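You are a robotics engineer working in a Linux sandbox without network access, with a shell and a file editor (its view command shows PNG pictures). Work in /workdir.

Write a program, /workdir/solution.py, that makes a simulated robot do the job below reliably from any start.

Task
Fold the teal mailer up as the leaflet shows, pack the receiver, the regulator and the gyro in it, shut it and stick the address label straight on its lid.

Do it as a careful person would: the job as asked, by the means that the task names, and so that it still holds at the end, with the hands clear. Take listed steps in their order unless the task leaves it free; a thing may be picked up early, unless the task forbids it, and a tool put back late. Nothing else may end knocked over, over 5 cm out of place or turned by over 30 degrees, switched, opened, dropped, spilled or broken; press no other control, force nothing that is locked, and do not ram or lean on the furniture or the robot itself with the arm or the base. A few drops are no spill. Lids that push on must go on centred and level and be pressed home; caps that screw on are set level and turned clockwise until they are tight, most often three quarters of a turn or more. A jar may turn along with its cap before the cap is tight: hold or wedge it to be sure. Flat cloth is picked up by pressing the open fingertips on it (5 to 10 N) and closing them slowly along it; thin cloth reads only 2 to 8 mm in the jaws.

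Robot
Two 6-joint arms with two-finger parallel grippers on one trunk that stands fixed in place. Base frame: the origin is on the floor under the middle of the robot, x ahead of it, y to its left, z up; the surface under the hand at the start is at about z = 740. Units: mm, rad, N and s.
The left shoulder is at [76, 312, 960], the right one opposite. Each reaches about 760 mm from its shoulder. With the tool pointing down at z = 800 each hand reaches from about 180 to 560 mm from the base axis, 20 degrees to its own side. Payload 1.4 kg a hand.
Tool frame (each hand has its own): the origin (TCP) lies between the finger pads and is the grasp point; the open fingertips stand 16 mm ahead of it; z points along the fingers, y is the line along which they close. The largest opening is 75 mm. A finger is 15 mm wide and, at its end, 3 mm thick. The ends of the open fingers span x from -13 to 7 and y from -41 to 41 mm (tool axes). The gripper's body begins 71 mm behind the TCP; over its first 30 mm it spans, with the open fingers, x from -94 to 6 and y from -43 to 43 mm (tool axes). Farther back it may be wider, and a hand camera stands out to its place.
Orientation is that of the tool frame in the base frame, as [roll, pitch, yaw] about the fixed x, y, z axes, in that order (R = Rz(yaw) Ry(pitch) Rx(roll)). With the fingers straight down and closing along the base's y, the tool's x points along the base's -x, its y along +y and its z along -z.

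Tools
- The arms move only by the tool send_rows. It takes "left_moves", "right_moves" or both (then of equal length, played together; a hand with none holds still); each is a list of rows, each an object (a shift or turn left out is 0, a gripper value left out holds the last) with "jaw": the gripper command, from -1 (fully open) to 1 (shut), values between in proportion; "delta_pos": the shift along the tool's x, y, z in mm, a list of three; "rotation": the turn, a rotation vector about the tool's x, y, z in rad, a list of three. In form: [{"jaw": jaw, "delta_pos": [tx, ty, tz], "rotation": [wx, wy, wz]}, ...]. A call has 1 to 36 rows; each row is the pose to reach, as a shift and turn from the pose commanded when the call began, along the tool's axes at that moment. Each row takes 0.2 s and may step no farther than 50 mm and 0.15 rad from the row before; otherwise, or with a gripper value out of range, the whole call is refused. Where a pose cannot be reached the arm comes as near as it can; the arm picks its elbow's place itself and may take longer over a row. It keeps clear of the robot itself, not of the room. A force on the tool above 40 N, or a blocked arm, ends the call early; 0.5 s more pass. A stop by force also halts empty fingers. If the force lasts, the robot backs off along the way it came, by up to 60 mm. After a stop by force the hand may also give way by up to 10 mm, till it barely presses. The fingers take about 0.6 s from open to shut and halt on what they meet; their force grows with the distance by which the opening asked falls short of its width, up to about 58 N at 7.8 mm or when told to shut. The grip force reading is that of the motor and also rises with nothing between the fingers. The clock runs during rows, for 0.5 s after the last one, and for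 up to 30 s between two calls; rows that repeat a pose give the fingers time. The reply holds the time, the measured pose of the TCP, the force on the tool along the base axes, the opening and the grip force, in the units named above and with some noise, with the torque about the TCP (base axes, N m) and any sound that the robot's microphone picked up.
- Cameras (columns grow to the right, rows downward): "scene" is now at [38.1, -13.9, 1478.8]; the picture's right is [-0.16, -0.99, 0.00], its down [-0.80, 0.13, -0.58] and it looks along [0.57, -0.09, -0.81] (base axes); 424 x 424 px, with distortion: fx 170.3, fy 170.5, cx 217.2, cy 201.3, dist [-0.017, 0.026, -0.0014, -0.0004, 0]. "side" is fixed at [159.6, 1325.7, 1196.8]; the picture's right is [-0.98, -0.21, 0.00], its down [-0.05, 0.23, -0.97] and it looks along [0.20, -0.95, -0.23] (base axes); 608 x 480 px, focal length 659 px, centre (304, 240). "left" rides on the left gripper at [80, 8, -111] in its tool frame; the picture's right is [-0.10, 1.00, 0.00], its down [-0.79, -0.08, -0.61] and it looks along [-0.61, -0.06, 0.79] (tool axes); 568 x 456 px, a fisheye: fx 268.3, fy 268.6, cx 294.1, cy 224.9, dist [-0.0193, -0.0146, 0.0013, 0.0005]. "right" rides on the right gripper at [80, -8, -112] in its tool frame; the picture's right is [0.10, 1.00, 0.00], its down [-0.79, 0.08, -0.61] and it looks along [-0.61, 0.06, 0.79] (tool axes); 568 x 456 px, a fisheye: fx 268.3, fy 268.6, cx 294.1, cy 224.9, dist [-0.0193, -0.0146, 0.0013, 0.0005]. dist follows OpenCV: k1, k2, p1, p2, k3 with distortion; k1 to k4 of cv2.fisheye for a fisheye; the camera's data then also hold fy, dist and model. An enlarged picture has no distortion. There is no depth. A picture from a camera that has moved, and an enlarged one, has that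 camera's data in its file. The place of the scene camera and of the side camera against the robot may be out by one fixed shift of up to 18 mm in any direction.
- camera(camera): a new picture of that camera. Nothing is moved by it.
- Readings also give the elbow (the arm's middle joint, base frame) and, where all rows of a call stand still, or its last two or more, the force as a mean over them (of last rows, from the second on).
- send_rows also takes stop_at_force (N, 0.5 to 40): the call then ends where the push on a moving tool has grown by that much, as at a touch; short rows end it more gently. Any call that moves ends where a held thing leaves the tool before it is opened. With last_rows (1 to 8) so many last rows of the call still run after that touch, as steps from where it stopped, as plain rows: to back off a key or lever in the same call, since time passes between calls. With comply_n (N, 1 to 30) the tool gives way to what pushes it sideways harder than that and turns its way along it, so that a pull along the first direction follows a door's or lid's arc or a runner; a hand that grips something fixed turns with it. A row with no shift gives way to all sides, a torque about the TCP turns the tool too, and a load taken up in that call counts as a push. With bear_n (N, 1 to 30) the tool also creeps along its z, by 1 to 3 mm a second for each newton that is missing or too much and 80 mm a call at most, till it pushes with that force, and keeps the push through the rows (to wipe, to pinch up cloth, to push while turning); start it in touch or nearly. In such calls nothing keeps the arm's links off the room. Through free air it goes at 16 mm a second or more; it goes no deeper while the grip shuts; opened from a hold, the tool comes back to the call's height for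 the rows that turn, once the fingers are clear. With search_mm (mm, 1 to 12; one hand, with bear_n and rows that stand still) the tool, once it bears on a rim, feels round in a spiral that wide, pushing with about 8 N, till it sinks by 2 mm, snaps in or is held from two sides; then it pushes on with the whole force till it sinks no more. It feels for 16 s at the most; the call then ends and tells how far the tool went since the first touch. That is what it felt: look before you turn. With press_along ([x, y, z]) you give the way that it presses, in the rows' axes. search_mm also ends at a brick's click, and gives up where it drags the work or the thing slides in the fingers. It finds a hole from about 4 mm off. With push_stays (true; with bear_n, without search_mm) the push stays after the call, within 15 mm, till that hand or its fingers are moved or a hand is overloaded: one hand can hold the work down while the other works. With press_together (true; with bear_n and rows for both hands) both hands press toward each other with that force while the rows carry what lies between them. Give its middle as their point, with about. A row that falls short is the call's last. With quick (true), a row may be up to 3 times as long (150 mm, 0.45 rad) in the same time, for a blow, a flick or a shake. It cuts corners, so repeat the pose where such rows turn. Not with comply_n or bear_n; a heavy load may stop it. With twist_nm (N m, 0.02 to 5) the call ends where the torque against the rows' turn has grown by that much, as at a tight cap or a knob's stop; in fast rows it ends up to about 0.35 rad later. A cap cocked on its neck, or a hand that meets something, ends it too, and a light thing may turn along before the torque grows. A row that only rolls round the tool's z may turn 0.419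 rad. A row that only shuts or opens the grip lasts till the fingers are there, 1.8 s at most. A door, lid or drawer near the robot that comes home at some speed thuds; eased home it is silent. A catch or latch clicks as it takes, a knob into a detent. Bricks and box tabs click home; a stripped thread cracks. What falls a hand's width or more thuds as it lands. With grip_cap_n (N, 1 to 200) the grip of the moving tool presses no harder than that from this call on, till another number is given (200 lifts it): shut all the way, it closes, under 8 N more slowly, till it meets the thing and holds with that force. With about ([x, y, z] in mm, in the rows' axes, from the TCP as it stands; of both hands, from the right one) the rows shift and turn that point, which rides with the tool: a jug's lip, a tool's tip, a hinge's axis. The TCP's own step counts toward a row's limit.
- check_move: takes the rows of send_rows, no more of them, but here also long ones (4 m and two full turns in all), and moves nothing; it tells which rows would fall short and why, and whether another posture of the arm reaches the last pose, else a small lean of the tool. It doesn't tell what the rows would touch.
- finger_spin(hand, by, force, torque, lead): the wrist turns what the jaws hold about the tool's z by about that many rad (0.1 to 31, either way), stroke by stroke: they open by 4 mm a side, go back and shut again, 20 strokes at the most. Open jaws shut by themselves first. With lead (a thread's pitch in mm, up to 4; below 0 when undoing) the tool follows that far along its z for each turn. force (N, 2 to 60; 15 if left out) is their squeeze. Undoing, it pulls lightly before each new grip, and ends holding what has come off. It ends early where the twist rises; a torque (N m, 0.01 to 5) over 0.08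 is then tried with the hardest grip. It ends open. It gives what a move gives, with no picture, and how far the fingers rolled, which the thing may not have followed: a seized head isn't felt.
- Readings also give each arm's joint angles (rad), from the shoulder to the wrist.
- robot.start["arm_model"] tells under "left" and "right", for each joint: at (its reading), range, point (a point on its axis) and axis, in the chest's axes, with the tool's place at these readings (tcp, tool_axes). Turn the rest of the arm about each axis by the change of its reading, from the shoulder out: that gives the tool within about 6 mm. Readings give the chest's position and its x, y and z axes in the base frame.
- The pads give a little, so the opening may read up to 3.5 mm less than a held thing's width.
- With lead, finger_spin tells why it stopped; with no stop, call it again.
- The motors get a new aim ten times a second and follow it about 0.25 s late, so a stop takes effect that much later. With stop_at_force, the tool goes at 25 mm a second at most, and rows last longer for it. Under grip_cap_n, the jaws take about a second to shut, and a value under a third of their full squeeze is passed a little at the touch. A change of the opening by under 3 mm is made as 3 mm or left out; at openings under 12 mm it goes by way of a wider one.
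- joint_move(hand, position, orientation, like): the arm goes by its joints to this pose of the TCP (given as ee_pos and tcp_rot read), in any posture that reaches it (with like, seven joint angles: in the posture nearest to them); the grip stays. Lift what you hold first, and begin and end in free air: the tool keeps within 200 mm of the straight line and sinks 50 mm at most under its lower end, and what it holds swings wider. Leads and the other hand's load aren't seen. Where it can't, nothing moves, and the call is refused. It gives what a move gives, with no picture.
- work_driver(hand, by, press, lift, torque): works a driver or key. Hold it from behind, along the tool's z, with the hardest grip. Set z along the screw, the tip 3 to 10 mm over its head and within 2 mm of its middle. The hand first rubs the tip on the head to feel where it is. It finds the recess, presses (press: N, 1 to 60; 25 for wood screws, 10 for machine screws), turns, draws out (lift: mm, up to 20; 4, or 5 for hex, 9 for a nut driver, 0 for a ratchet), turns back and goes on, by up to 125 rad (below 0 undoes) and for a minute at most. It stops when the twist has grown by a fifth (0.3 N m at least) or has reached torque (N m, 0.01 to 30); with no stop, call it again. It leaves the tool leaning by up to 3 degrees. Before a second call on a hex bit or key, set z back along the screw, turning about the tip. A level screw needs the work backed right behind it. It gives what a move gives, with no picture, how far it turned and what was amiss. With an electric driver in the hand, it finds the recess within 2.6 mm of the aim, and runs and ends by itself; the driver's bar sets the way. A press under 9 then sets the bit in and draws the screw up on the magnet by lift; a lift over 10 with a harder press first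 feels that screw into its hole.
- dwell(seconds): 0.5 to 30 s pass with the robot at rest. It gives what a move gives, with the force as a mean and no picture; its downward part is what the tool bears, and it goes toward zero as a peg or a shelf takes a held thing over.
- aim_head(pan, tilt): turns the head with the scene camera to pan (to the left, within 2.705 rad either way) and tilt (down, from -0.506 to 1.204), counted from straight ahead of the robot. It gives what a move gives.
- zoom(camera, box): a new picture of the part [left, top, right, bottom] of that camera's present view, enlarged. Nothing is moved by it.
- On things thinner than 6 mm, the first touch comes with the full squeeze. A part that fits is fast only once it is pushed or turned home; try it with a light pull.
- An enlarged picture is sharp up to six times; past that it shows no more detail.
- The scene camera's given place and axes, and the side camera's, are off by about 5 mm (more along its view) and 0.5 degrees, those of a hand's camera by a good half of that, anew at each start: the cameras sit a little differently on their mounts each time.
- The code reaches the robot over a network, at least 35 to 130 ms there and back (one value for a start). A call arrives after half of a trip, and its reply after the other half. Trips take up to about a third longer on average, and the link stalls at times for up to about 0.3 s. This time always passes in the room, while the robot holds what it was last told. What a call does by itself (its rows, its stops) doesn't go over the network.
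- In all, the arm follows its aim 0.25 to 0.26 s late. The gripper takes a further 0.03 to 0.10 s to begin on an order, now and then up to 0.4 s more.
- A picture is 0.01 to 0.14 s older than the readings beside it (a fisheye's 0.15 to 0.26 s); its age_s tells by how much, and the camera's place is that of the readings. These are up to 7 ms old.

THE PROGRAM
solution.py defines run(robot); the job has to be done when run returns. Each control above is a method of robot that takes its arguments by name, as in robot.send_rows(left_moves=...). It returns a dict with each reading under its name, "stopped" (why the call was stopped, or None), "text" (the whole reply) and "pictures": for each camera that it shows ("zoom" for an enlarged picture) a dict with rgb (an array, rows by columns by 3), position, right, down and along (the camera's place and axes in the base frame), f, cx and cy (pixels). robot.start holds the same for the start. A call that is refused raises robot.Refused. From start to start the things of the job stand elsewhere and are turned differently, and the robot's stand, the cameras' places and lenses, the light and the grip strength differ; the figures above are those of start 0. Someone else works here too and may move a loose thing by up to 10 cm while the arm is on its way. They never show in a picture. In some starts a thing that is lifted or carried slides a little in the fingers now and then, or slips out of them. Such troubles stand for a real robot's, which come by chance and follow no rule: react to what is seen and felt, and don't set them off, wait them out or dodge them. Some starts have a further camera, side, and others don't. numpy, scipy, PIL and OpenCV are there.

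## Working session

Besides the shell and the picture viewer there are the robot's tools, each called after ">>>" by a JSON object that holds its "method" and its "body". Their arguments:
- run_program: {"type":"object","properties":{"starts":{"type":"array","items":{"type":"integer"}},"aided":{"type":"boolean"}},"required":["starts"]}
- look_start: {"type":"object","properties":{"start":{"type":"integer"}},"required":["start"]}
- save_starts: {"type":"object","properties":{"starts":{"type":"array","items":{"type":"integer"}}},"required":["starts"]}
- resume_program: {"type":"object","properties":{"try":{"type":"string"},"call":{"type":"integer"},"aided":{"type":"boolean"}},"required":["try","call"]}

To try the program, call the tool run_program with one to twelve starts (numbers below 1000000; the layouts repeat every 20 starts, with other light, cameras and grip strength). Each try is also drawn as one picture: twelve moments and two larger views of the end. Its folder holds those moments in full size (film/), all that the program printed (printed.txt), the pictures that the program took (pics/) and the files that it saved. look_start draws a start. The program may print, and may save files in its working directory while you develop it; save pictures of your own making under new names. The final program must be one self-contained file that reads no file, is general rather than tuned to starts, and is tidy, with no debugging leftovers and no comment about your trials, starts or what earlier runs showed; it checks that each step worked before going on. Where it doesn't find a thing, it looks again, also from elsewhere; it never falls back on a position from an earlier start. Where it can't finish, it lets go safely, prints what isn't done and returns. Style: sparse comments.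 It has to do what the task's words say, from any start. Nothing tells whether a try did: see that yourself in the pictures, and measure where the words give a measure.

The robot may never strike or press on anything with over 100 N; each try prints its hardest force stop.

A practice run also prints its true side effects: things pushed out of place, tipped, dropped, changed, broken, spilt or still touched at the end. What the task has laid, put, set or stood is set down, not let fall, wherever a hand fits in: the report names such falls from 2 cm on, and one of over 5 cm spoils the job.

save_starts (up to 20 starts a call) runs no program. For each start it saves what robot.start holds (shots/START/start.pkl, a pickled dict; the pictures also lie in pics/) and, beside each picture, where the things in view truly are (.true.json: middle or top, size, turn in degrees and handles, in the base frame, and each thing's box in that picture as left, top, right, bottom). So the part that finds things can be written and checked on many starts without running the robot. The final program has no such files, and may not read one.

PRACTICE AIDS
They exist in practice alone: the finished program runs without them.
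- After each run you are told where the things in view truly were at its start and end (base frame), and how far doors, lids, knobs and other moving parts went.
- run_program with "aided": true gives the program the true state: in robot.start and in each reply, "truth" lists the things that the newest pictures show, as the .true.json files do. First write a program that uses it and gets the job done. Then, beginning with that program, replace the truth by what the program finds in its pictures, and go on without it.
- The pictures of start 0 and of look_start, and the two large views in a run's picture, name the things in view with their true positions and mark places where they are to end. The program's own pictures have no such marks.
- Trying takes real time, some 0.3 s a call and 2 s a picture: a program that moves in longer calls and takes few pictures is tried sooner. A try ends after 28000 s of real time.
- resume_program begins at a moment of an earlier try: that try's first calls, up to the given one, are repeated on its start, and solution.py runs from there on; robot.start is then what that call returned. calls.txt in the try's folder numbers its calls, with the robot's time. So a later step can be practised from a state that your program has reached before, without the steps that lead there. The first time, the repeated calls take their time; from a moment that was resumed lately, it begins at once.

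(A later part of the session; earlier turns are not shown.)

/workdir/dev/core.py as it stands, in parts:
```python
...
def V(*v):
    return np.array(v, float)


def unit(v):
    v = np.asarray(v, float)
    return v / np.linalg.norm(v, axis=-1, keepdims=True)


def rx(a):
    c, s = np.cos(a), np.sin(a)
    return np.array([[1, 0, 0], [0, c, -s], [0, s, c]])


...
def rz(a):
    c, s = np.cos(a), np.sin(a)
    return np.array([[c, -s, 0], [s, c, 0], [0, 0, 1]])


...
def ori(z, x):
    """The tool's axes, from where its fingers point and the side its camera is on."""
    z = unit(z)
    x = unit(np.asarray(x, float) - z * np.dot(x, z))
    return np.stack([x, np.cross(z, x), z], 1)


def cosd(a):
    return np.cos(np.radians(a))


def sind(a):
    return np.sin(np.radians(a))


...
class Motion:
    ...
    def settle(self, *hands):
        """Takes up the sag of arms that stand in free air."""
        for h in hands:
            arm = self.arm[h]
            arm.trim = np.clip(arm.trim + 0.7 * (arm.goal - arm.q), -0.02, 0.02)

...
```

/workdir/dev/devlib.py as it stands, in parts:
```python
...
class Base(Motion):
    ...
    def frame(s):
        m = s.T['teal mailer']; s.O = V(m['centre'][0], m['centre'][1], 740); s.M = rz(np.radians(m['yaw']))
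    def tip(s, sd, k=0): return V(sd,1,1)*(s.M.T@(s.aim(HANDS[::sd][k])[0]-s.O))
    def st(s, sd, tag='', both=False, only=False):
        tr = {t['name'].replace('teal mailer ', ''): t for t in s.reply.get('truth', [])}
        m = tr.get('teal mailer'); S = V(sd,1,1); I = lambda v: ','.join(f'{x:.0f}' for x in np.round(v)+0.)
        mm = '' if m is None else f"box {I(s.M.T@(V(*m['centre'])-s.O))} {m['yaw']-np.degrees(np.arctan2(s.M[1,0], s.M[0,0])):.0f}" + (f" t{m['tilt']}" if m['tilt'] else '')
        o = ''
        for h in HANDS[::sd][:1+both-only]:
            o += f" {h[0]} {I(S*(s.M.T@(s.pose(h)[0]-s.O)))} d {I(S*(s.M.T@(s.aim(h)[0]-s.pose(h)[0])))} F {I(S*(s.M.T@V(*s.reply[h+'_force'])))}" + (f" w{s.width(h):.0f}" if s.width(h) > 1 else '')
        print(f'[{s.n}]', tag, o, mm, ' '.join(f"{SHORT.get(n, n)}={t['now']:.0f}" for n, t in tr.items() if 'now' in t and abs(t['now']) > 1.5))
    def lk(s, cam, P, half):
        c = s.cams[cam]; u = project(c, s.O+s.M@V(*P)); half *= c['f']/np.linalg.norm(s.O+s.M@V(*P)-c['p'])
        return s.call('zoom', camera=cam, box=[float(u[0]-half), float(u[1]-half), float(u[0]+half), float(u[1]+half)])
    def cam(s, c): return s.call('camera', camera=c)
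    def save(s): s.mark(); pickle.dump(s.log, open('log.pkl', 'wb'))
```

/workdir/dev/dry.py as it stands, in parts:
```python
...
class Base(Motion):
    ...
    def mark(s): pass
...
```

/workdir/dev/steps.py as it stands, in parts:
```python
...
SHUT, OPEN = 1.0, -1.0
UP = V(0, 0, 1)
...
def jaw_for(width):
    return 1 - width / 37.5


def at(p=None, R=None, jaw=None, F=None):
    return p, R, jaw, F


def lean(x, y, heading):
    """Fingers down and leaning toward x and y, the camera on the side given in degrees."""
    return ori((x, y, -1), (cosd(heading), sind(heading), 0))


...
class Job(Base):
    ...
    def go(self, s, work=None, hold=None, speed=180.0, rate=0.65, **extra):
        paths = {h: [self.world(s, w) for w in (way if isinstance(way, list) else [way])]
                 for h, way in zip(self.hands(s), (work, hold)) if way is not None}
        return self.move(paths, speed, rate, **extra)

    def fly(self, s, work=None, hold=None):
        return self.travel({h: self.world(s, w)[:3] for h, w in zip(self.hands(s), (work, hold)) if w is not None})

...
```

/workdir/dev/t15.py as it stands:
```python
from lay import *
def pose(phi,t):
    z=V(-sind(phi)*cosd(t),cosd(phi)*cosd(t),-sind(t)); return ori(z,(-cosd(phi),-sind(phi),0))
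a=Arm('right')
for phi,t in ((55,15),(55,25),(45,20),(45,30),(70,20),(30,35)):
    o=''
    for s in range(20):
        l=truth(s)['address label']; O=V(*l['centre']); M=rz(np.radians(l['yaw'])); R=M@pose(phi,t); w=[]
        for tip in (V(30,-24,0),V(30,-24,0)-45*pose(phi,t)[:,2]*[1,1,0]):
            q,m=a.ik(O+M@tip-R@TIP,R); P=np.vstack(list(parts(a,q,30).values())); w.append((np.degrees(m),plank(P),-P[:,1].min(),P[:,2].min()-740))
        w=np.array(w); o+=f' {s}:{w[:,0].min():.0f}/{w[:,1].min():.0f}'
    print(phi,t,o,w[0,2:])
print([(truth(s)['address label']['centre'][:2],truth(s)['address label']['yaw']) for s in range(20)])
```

View /workdir/pics/a.png

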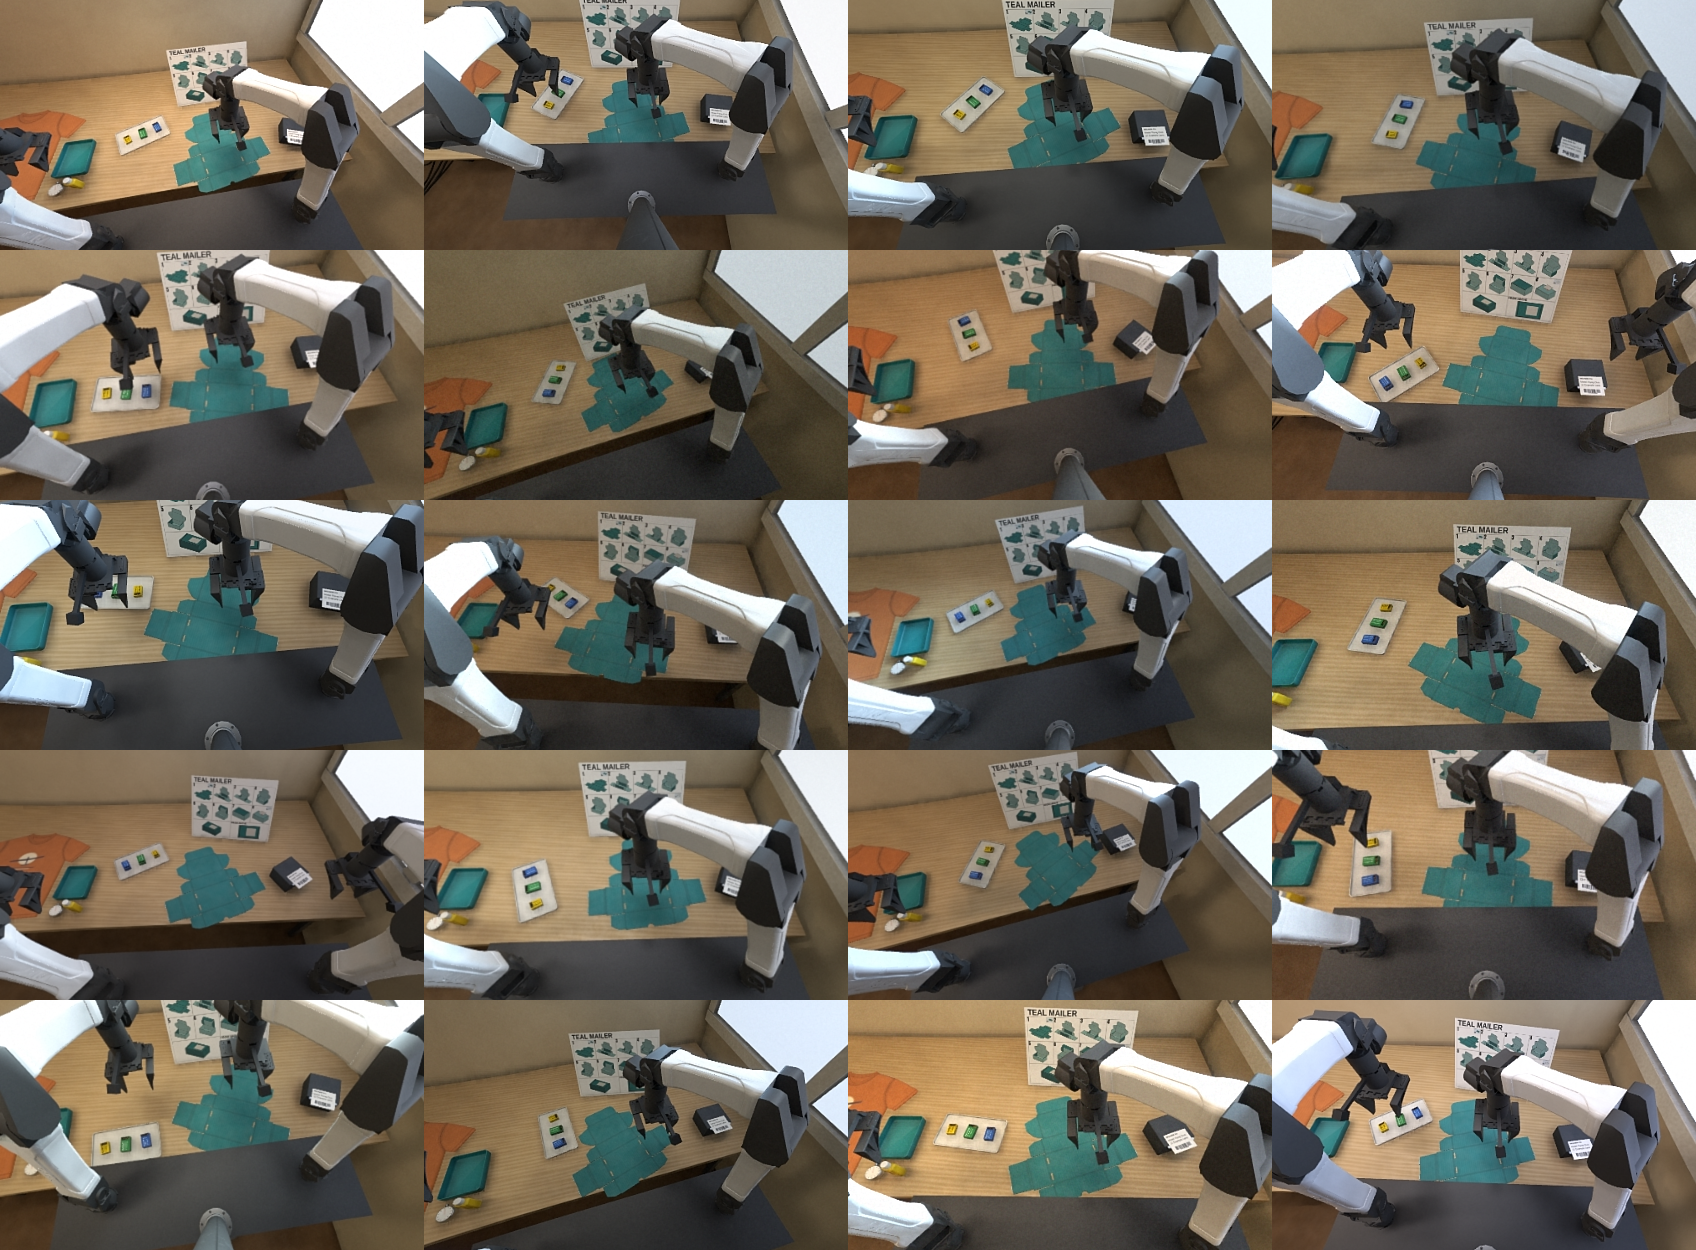

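```bash
cd /workdir/dev; sed -i '1s/.*/from lay import truth\nfrom geo import */' t15.py; python3 t15.py
```

```text
55 15  0:16/0 1:14/0 2:5/0 3:17/0 4:-17/69 5:-121/104 6:-52/101 7:3/0 8:13/0 9:13/59 10:13/0 11:-19/66 12:-103/118 13:13/0 14:-45/103 15:14/0 16:13/0 17:-24/83 18:-23/71 19:-1/0 [652.4  20.3]
55 25  0:24/1 1:27/0 2:16/0 3:16/0 4:-1/65 5:-90/115 6:-26/104 7:14/0 8:26/0 9:23/64 10:23/0 11:-4/66 12:-71/132 13:23/0 14:-14/117 15:24/0 16:26/0 17:-7/79 18:-7/70 19:12/0 [631.1  58.7]
45 20  0:18/0 1:23/0 2:18/0 3:9/0 4:4/42 5:-74/110 6:-24/83 7:15/0 8:19/0 9:18/46 10:18/0 11:1/45 12:-51/121 13:14/0 14:-4/97 15:26/0 16:19/0 17:-1/56 18:-2/49 19:15/0 [630.3  46.2]
45 30  0:28/0 1:30/0 2:28/0 3:5/0 4:18/41 5:-44/123 6:-9/79 7:26/0 8:28/0 9:28/56 10:29/3 11:15/46 12:-17/154 13:16/0 14:12/97 15:31/0 16:28/0 17:14/55 18:12/49 19:28/0 [618.5  59.4]
70 20  0:2/32 1:9/0 2:2/0 3:25/0 4:-28/104 5:-144/110 6:-65/113 7:-1/12 8:3/15 9:8/97 10:20/18 11:-29/101 12:-131/133 13:20/0 14:-78/111 15:10/0 16:3/24 17:-47/108 18:-33/107 19:-6/18 [646.1  36. ]
30 35  0:29/10 1:17/0 2:27/0 3:-9/0 4:33/11 5:9/116 6:12/45 7:31/0 8:26/10 9:30/58 10:18/26 11:33/19 12:21/125 13:2/0 14:33/62 15:17/0 16:25/10 17:33/27 18:34/18 19:33/10 [600.6  60.3]
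[([354.0, -434.0], -109.0), ([278.0, -338.0], -98.0), ([249.0, -356.0], -93.0), ([272.0, -309.0], -116.0), ([328.0, -466.0], -94.0), ([391.0, -485.0], -70.0), ([318.0, -404.0], -58.0), ([251.0, -363.0], -91.0), ([327.0, -410.0], -106.0), ([433.0, -299.0], -89.0), ([371.0, -451.0], -122.0), ([359.0, -356.0], -70.0), ([442.0, -373.0], -59.0), ([341.0, -354.0], -115.0), ([410.0, -433.0], -81.0), ([252.0, -333.0], -98.0), ([306.0, -448.0], -115.0), ([351.0, -458.0], -88.0), ([358.0, -368.0], -70.0), ([305.0, -338.0], -80.0)]
```

```bash
cd /workdir; cat > dev/e.py <<'E'
def run(robot):
    b = Job(robot)
    def lab(tag):
        print(tag, [{k: v for k, v in t.items() if k != 'box'} for t in b.reply.get('truth', []) if 'label' in t['name']])
    b.lk('scene', (0,0,70), 150); b.frame(); box = b.O, b.M
    b.go(1, at((120,-40,200), lean(-.3,.3,-90)))
    b.cam('scene'); l = b.T['address label']; b.O, b.M = V(*l['centre']), rz(np.radians(l['yaw']))
    b.lk('scene', (0,20,-20), 110); lab('start')
    phi, t = 30, 35
    R = ori((-sind(phi)*cosd(t), cosd(phi)*cosd(t), -sind(t)), (-cosd(phi), -sind(phi), 0)); h = unit(R[:,2]*V(1,1,0)); p = V(15,-21,0)
    b.fly(1, at(p-35*h+UP*70, R, jaw_for(44)))
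    b.go(1, at(p-35*h)); b.settle('right'); b.go(1, at()); b.st(1,'pre'); b.cam('right')
    b.go(1, at(p), speed=40); b.st(1,'in'); b.cam('right'); b.mark()
    b.go(1, [at(jaw=SHUT), at(), at()]); b.st(1,'shut'); b.cam('right'); lab('shut'); b.mark()
    for d in ((0,-8,10),(0,-20,30),(0,-35,60)):
        b.go(1, at(p+V(*d)), speed=25); b.st(1,d); b.cam('right'); lab(d)
    b.O, b.M = box
    b.go(1, at((30,-30,150), ori((-sind(45)*cosd(t), cosd(45)*cosd(t), -sind(t)), (-1,-1,0))))
    b.cam('right'); b.lk('scene', (0,0,100), 130); lab('over')
    b.save()
E
./mk dev/e.py 73 206
```

```text
(no output)
```

>>> {"method": "resume_program", "body": {"try": "073_start18", "call": 206, "aided": true}}

```text
start 18: the program ran to its end; ended at 530 s after 21 calls; force stops 0; side effects: ml label is still touched; picture: runs/074_start18/film.png
truly, at the start (base frame, mm): teal mailer middle [311.0, -14.0, 741.0], turned -72.0 degrees; receiver middle [422.0, 374.0, 752.0], turned -10.0 degrees; teal mailer inside top [315.0, -13.0, 743.0], turned -72.0 degrees; regulator middle [412.0, 300.0, 753.0], turned -3.0 degrees; gyro middle [432.0, 449.0, 752.0], turned -1.0 degrees; address label middle [358.0, -368.0, 815.0], turned -70.0 degrees; teal mailer front wall middle [227.0, -40.0, 741.0], turned to 0.0 degrees (shut 90.0, open 0.0); sunscreen middle [265.0, 585.0, 781.0], turned -100.0 degrees; teal mailer right front ear middle [263.0, -150.0, 741.0], turned to -0.0 degrees (shut 90.0, open 0.0); teal mailer right outer wall middle [349.0, -133.0, 741.0], turned to -0.0 degrees (shut 90.0, open 0.0); teal mailer right wall top middle [359.0, -166.0, 741.0], turned to 0.0 degrees (shut 90.0, open 0.0); teal mailer back wall middle [395.0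, 13.0, 741.0], turned to -0.0 degrees (shut 90.0, open 0.0); teal mailer left front ear middle [194.0, 69.0, 741.0], turned to -0.0 degrees (shut 90.0, open 0.0); teal mailer right back ear middle [428.0, -97.0, 741.0], turned to 0.0 degrees (shut 90.0, open 0.0); teal mailer left outer wall middle [273.0, 105.0, 741.0], turned to -0.0 degrees (shut 90.0, open 0.0); teal mailer right inner wall middle [370.0, -199.0, 741.0], turned to 0.0 degrees (shut 90.0, open 0.0)
truly, at the end (base frame, mm): teal mailer middle [389.0, 29.0, 741.0], turned -87.0 degrees; receiver middle [422.0, 374.0, 752.0], turned -10.0 degrees; teal mailer inside top [393.0, 29.0, 743.0], turned -87.0 degrees; regulator middle [412.0, 300.0, 753.0], turned -3.0 degrees; gyro middle [432.0, 449.0, 752.0], turned -1.0 degrees; address label middle [375.0, 17.0, 867.0], turned -66.0 degrees; teal mailer lid middle [389.0, 29.0, 802.0], turned to 91.5 degrees (shut 90.0, open 0.0); teal mailer right wall top middle [394.0, -61.0, 805.0], turned to 81.8 degrees (shut 90.0, open 0.0); teal mailer left wall top middle [384.0, 119.0, 804.0], turned to 91.8 degrees (shut 90.0, open 0.0); teal mailer right lid wing middle [394.0, -50.0, 779.0], turned to 98.7 degrees (shut 90.0, open 0.0); teal mailer front wall middle [332.0, 26.0, 773.0], turned to 89.4 degrees (shut 90.0, open 0.0); teal mailer tuck flap middle [335.0, 26.0, 772.0], turned to 88.1 degrees (shut 90.0, open 0.0); teal mailer left outer wall middle [384.0, 122.0, 773.0], turned to 89.6 degrees (shut 90.0, open 0.0); teal mailer left lid wing middle [386.0, 108.0, 779.0], turned to 97.5 degrees (shut 90.0, open 0.0); teal mailer right front ear middle [362.0, -63.0, 772.0], turned to 89.5 degrees (shut 90.0, open 0.0); teal mailer left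 inner wall middle [384.0, 115.0, 773.0], turned to 87.5 degrees (shut 90.0, open 0.0)
truly, parts that move: teal mailer front wall turns from 90 (shut) to 0 (open) degrees: 0 at the start, 0 to 90.6 on the way, 89.4 at the end; teal mailer right front ear turns from 90 (shut) to 0 (open) degrees: -0 at the start, -0 to 89.5 on the way, 89.5 at the end; teal mailer right outer wall turns from 90 (shut) to 0 (open) degrees: -0 at the start, -0 to 89.6 on the way, 89.6 at the end; teal mailer right wall top turns from 90 (shut) to 0 (open) degrees: 0 at the start, 0 to 81.8 on the way, 81.8 at the end; teal mailer back wall turns from 90 (shut) to 0 (open) degrees: -0 at the start, -0 to 91.2 on the way, 90.9 at the end; teal mailer left front ear turns from 90 (shut) to 0 (open) degrees: -0 at the start, -0 to 89.5 on the way, 89.5 at the end; teal mailer right back ear turns from 90 (shut) to 0 (open) degrees: 0 at the start, 0 to 89.5 on the way, 89.5 at the end; teal mailer left outer wall turns from 90 (shut) to 0 (open) degrees: -0 at the start, -0 to 89.6 on the way, 89.6 at the end
start [{'name': 'address label', 'centre': [358.0, -368.0, 815.0], 'size': [85.0, 70.0, 0.0], 'yaw': -70.0, 'tilt': 0, 'foot_top_z': [815.0, 816.0]}]
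[213] pre  r 31,-51,-5 d 2,0,5 F 0,0,0 w44 box -362,165,-74 -17 Lt=92 Lo=90 Lw=98 Li=88 B=91 Lfe=90 L=92 T=88 F=89
[215] in  r 15,-20,0 d 0,-1,0 F 2,0,-1 w44 box -362,165,-74 -17 Lt=92 Lo=90 Lw=98 Li=88 B=91 L=92 T=88 F=89
MARK 216
[217] shut  r 15,-22,9 d 0,1,-9 F 3,-5,3 box -362,165,-74 -17 Lt=92 Lo=90 Lw=98 Li=88 B=91 L=92 T=88 F=89
shut [{'name': 'address label', 'centre': [358.0, -365.0, 825.0], 'size': [85.0, 70.0, 0.0], 'yaw': -70.0, 'tilt': 0, 'foot_top_z': [815.0, 835.0]}, {'name': 'label feeder', 'centre': [403.0, -351.0, 777.0], 'size': [120.0, 118.0, 75.0], 'yaw': -70.0, 'tilt': 0, 'foot_top_z': [740.0, 815.0]}]
MARK 218
[219] (0, -8, 10)  r 16,-24,15 d -1,-5,-5 F -1,3,-1 box -362,165,-74 -17 Lt=92 Lo=90 Lw=98 Li=88 B=91 L=92 T=88 F=89
(0, -8, 10) [{'name': 'address label', 'centre': [358.0, -365.0, 828.0], 'size': [85.0, 70.0, 0.0], 'yaw': -69.0, 'tilt': 11, 'foot_top_z': [815.0, 840.0]}, {'name': 'label feeder', 'centre': [403.0, -351.0, 777.0], 'size': [120.0, 118.0, 75.0], 'yaw': -70.0, 'tilt': 0, 'foot_top_z': [740.0, 815.0]}]
[221] (0, -20, 30)  r 17,-39,32 d -2,-2,-2 F 1,0,-1 box -362,165,-74 -17 Lt=92 Lo=90 Lw=98 Li=88 B=91 L=92 T=88 F=89
(0, -20, 30) [{'name': 'address label', 'centre': [344.0, -373.0, 836.0], 'size': [85.0, 70.0, 0.0], 'yaw': -70.0, 'tilt': 23, 'foot_top_z': [815.0, 858.0]}, {'name': 'label feeder', 'centre': [403.0, -351.0, 777.0], 'size': [120.0, 118.0, 75.0], 'yaw': -70.0, 'tilt': 0, 'foot_top_z': [740.0, 815.0]}]
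[223] (0, -35, 60)  r 17,-53,61 d -2,-3,-1 F 0,1,-2 box -362,165,-74 -17 Lt=92 Lo=90 Lw=98 Li=88 B=91 L=92 T=88 F=89
(0, -35, 60) [{'name': 'address label', 'centre': [327.0, -384.0, 852.0], 'size': [85.0, 70.0, 0.0], 'yaw': -64.0, 'tilt': 44, 'foot_top_z': [817.0, 887.0]}, {'name': 'label feeder', 'centre': [403.0, -351.0, 777.0], 'size': [120.0, 118.0, 75.0], 'yaw': -70.0, 'tilt': 0, 'foot_top_z': [740.0, 815.0]}]
over [{'name': 'address label', 'centre': [375.0, 17.0, 868.0], 'size': [85.0, 70.0, 0.0], 'yaw': -67.0, 'tilt': 42, 'foot_top_z': [834.0, 902.0]}]
MARK 227
```

```bash
cd /workdir; ./mont 74 3 520 all
```

```text
(1560, 2080) 12
```

View /workdir/pics/a.png

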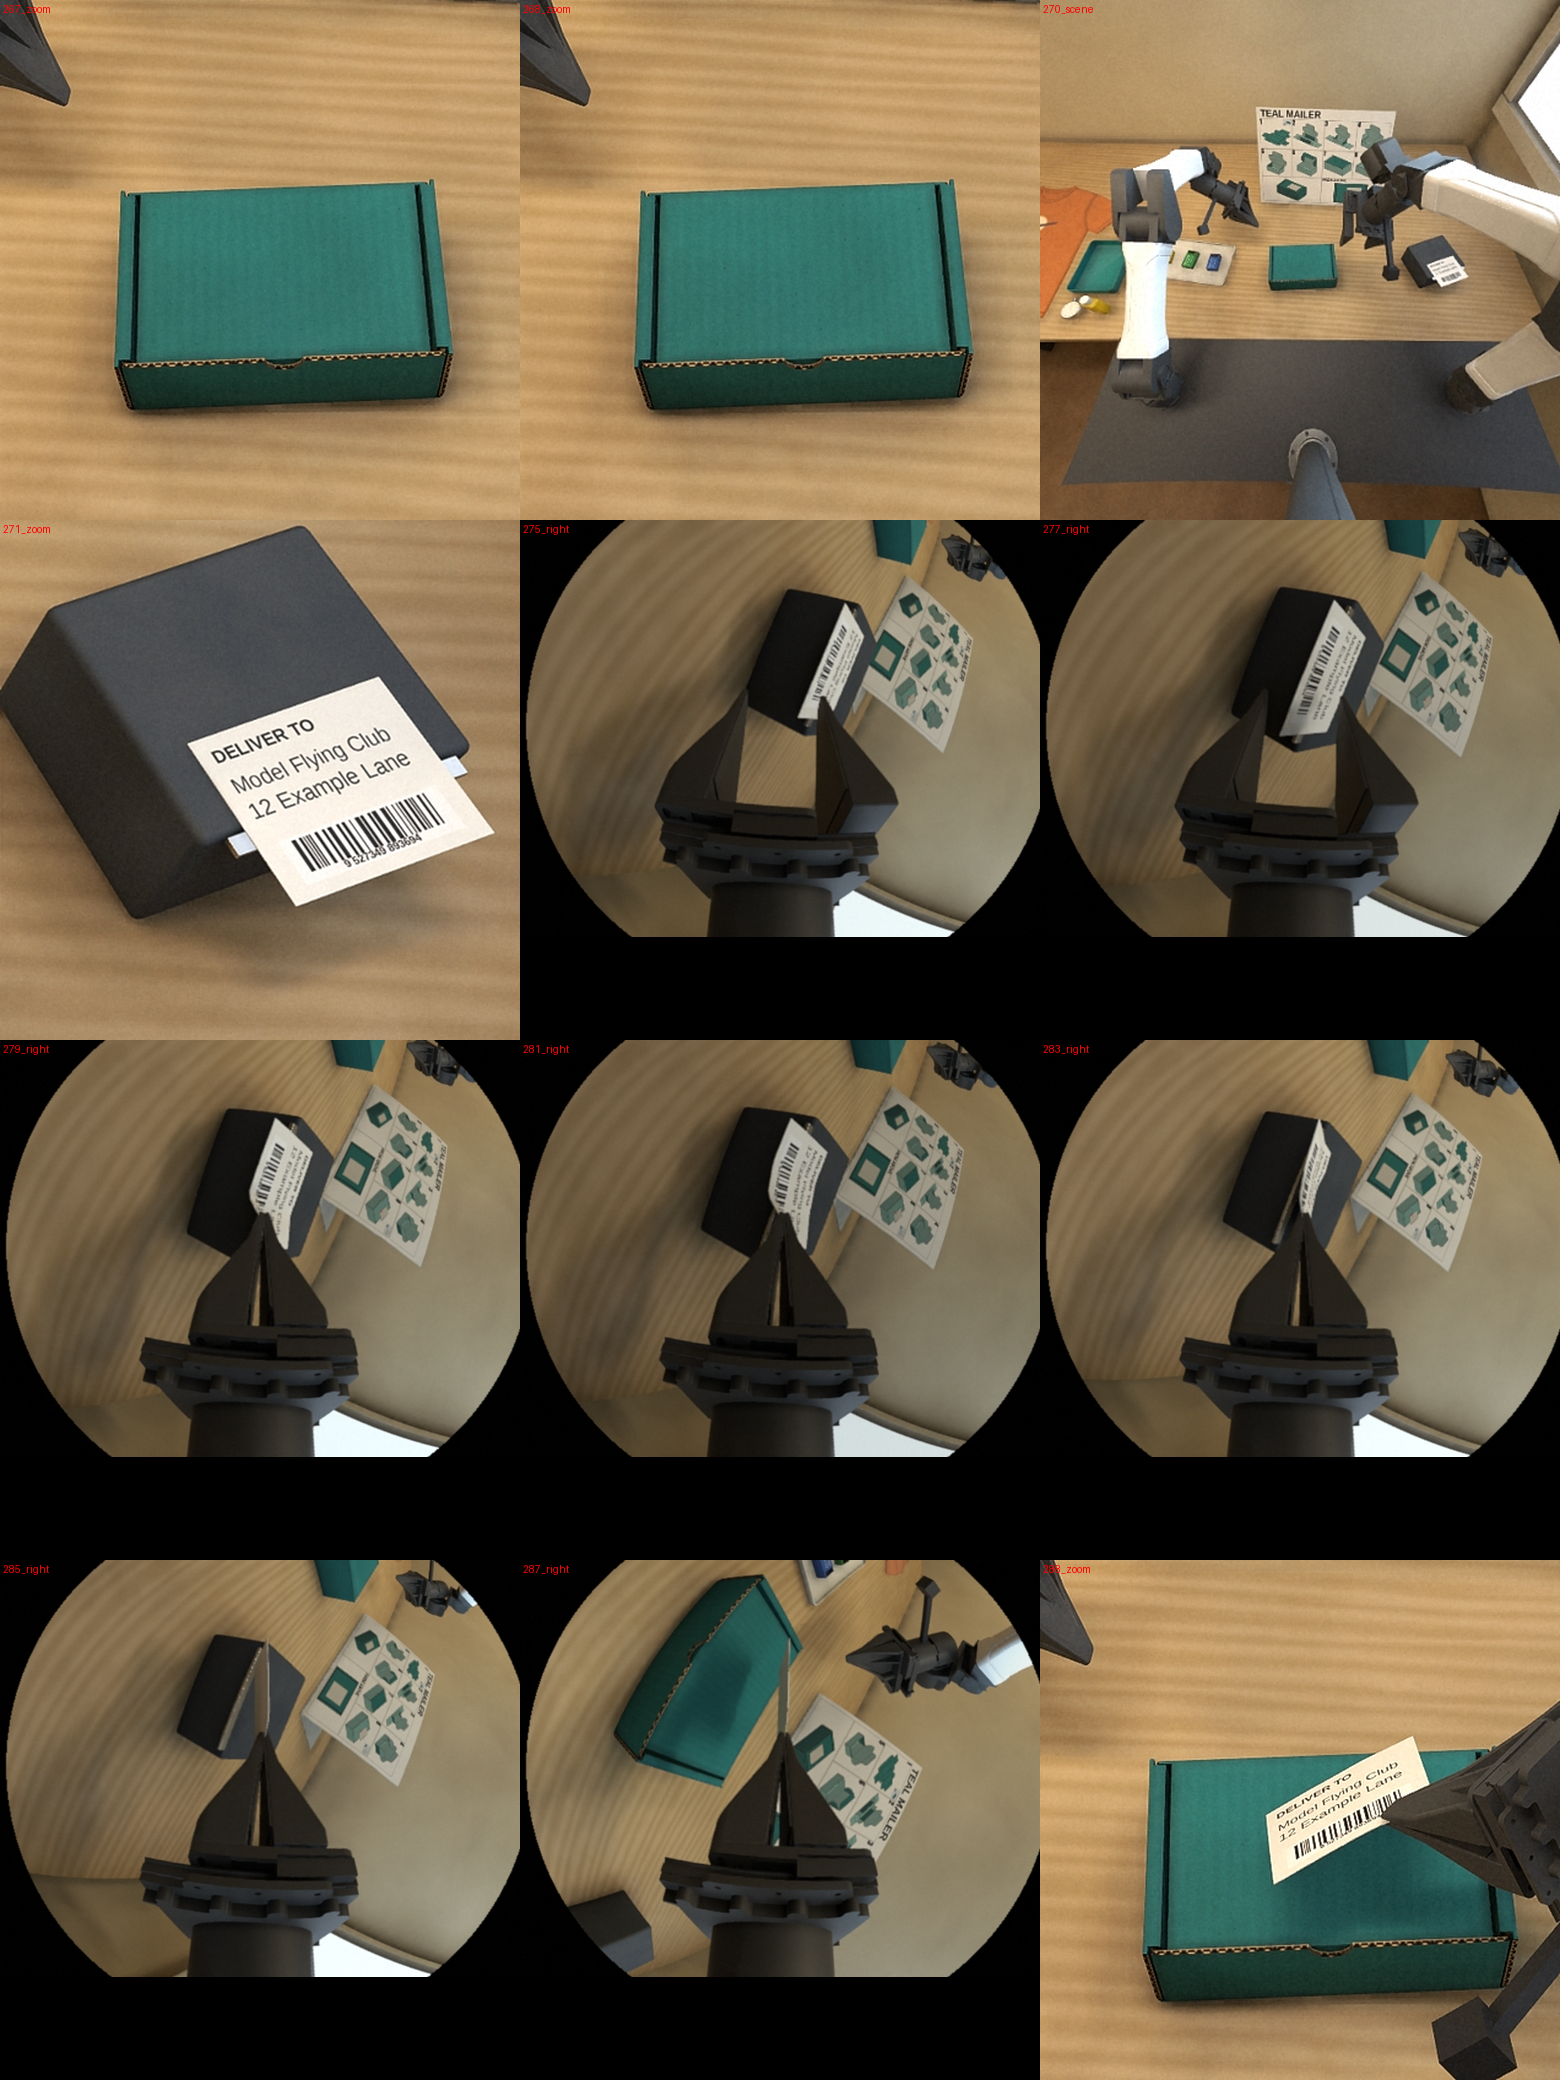

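```bash
cd /workdir; cat > dev/e.py <<'E'
def run(robot):
    b = Job(robot)
    def lab(tag):
        b.lk('scene', (0,0,70), 110); b.st(1, tag, True)
        for t in b.reply.get('truth', []) + b.log[-1][2].get('truth', []):
            if t['name'] == 'address label': r = t
        print('   label', b.M.T@(V(*r['centre'])-b.O), r['yaw']-np.degrees(np.arctan2(b.M[1,0], b.M[0,0])), r['tilt'], r['foot_top_z'])
    phi = 30; G = ori((-sind(phi), cosd(phi), 0), (-cosd(phi), -sind(phi), 0))
    def lay(a, flat, up=0):
        s = 57 - flat; r = np.radians(a) * (flat > 0) + 1e-3
        dy, dz = (s*np.sin(r)/r, s*(1-np.cos(r))/r) if flat else (57*cosd(a), 57*sind(a))
        return at((25, 33 - flat - dy, 64 + dz + up), rx(-np.radians(a)) @ G)
    H = lean(0.6, -0.1, 180)
    b.go(1, lay(35, 0, 25), at((-90, 30, 140), H, SHUT)); b.settle('right'); b.go(1, lay(35, 0, 15)); lab('over'); b.cam('left')
    b.go(1, [lay(35, 0), lay(33, 8), lay(32, 20)], speed=15); lab('laid'); b.cam('left'); b.cam('right'); b.mark()
    b.go(1, hold=[at((-12, 22, 85)), at((-12, 22, 76))]); b.go(1, hold=[at((-12, 22, 65)), at(F=-8*UP)], speed=15); lab('pinned'); b.mark()
    b.go(1, [at(b.tip(1)+V(0,0,3), jaw=jaw_for(12)), at(), at()]); lab('open'); b.cam('right')
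    for d in (V(6,-12,0), V(6,-12,3), V(10,-20,20)):
        b.go(1, at(b.tip(1)+d), speed=20); lab(d); b.cam('right')
    b.save()
E
./mk dev/e.py 74 227
```

```text
(no output)
```

>>> {"method": "resume_program", "body": {"try": "074_start18", "call": 227, "aided": true}}

```text
start 18: the program ran to its end; ended at 548 s after 23 calls; force stops 0; side effects: ml label is still touched; picture: runs/075_start18/film.png
truly, at the start (base frame, mm): teal mailer middle [311.0, -14.0, 741.0], turned -72.0 degrees; receiver middle [422.0, 374.0, 752.0], turned -10.0 degrees; teal mailer inside top [315.0, -13.0, 743.0], turned -72.0 degrees; regulator middle [412.0, 300.0, 753.0], turned -3.0 degrees; gyro middle [432.0, 449.0, 752.0], turned -1.0 degrees; address label middle [358.0, -368.0, 815.0], turned -70.0 degrees; teal mailer front wall middle [227.0, -40.0, 741.0], turned to 0.0 degrees (shut 90.0, open 0.0); sunscreen middle [265.0, 585.0, 781.0], turned -100.0 degrees; teal mailer right front ear middle [263.0, -150.0, 741.0], turned to -0.0 degrees (shut 90.0, open 0.0); teal mailer right outer wall middle [349.0, -133.0, 741.0], turned to -0.0 degrees (shut 90.0, open 0.0); teal mailer right wall top middle [359.0, -166.0, 741.0], turned to 0.0 degrees (shut 90.0, open 0.0); teal mailer back wall middle [395.0, 13.0, 741.0], turned to -0.0 degrees (shut 90.0, open 0.0); teal mailer left front ear middle [194.0, 69.0, 741.0], turned to -0.0 degrees (shut 90.0, open 0.0); teal mailer right back ear middle [428.0, -97.0, 741.0], turned to 0.0 degrees (shut 90.0, open 0.0); teal mailer left outer wall middle [273.0, 105.0, 741.0], turned to -0.0 degrees (shut 90.0, open 0.0); teal mailer right inner wall middle [370.0, -199.0, 741.0],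 turned to 0.0 degrees (shut 90.0, open 0.0)
truly, at the end (base frame, mm): teal mailer middle [389.0, 28.0, 741.0], turned -87.0 degrees; receiver middle [422.0, 374.0, 752.0], turned -10.0 degrees; regulator middle [412.0, 300.0, 753.0], turned -3.0 degrees; gyro middle [432.0, 449.0, 752.0], turned -1.0 degrees; address label middle [392.0, 23.0, 805.0], turned -90.0 degrees; teal mailer lid middle [389.0, 28.0, 802.0], turned to 91.4 degrees (shut 90.0, open 0.0); teal mailer back wall middle [445.0, 31.0, 773.0], turned to 91.0 degrees (shut 90.0, open 0.0); teal mailer left wall top middle [384.0, 118.0, 804.0], turned to 91.8 degrees (shut 90.0, open 0.0); teal mailer left lid wing middle [386.0, 107.0, 779.0], turned to 97.5 degrees (shut 90.0, open 0.0); teal mailer left inner wall middle [384.0, 115.0, 773.0], turned to 87.5 degrees (shut 90.0, open 0.0); teal mailer left outer wall middle [384.0, 122.0, 773.0], turned to 89.6 degrees (shut 90.0, open 0.0); teal mailer tuck flap middle [335.0, 26.0, 772.0], turned to 88.2 degrees (shut 90.0, open 0.0); teal mailer front wall middle [332.0, 25.0, 773.0], turned to 89.4 degrees (shut 90.0, open 0.0); teal mailer right wall top middle [393.0, -62.0, 805.0], turned to 81.9 degrees (shut 90.0, open 0.0); teal mailer left front ear middle [352.0, 117.0, 772.0], turned to 89.5 degrees (shut 90.0, open 0.0); teal mailer right lid wing middle [394.0, -50.0, 779.0], turned to 98.7 degrees (shut 90.0, open 0.0)
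truly, parts that move: teal mailer front wall turns from 90 (shut) to 0 (open) degrees: 0 at the start, 0 to 89.4 on the way, 89.4 at the end; teal mailer right front ear turns from 90 (shut) to 0 (open) degrees: -0 at the start, -0 to 89.5 on the way, 89.5 at the end; teal mailer right outer wall turns from 90 (shut) to 0 (open) degrees: -0 at the start, -0 to 89.6 on the way, 89.6 at the end; teal mailer right wall top turns from 90 (shut) to 0 (open) degrees: 0 at the start, 0 to 81.9 on the way, 81.9 at the end; teal mailer back wall turns from 90 (shut) to 0 (open) degrees: -0 at the start, -0 to 91 on the way, 91 at the end; teal mailer left front ear turns from 90 (shut) to 0 (open) degrees: -0 at the start, -0 to 89.5 on the way, 89.5 at the end; teal mailer right back ear turns from 90 (shut) to 0 (open) degrees: 0 at the start, 0 to 0 on the way, 0 at the end; teal mailer left outer wall turns from 90 (shut) to 0 (open) degrees: -0 at the start, -0 to 89.6 on the way, 89.6 at the end
[230] over  r 26,-14,110 d -1,1,1 F 1,0,1 l -89,30,141 d -1,0,-1 F 1,2,1 box 0,0,1 0 L=92 Rt=82 Lt=92 T=88 F=89 Ri=98 Rfe=90 Ro=90 Lw=98 B=91 Lo=90
   label [ 7.3  5.6 91. ] 1.0 42 [805.0, 857.0]
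[233] laid  r 25,-23,74 d 0,0,0 F 0,0,1 l -89,30,141 d -1,0,-1 F 0,1,0 box 0,0,1 0 L=92 T=88 F=89 Rt=82 Rw=99 Ri=98 Ro=90 Lt=92 B=91 Lw=98 Lo=90
   label [ 6.2  3.7 72. ] -3.0 3 [804.0, 819.0]
MARK 235
[238] pinned  r 25,-23,73 d 0,1,1 F -1,2,1 l -11,22,66 d -1,0,-1 F -1,1,10 box 1,0,1 0 L=92 B=91 T=88 F=89 Rt=82 Rw=99 Lt=92 Lw=98 Ri=98 Ro=90 Li=88
   label [ 6.1  2.7 72. ] -3.0 1 [804.0, 819.0]
MARK 238
[240] open  r 25,-22,77 d 0,0,0 F 0,0,-1 w12 l -11,22,66 d -1,0,-1 F 0,1,9 box 1,0,1 0 L=91 B=91 T=88 F=89 Rt=82 Rw=99 Lt=92 Lw=98 Ri=97 Ro=90 Li=88
   label [ 6.1  2.7 70. ] -3.0 1 [804.0, 817.0]
[243] [  6. -12.   0.]  r 30,-33,82 d 1,-1,-5 F 0,0,-1 w12 l -11,22,66 d -1,0,-1 F 1,1,10 box 1,0,1 0 L=91 B=91 F=89 T=88 Rt=82 Lt=92 Lw=98 Rw=99 Ri=97 Li=88 Ro=90
   label [ 6.1  2.7 70. ] -3.0 1 [804.0, 816.0]
[246] [  6. -12.   3.]  r 37,-46,81 d 0,0,-1 F 0,1,-1 w12 l -11,21,66 d -1,1,-1 F 0,0,10 box 1,0,1 0 L=91 B=91 F=89 T=88 Rt=82 Lt=92 Lw=98 Rw=99 Li=88 Ri=97 Lo=90
   label [ 6.1  2.7 66. ] -3.0 1 [804.0, 807.0]
[249] [ 10. -20.  20.]  r 46,-65,104 d 1,-1,-4 F 0,1,-1 w12 l -11,21,66 d -1,1,-1 F 0,0,11 box 1,0,1 0 L=91 B=91 Lt=92 Lw=98 Li=88 Lo=90 T=88 F=89 Rt=82 Lfe=90 Rw=99
   label [ 6.1  2.7 65. ] -3.0 1 [804.0, 807.0]
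MARK 250
```

```bash
cd /workdir; ./mont 75 4 420 all
```

```text
(1680, 1680) 15
```

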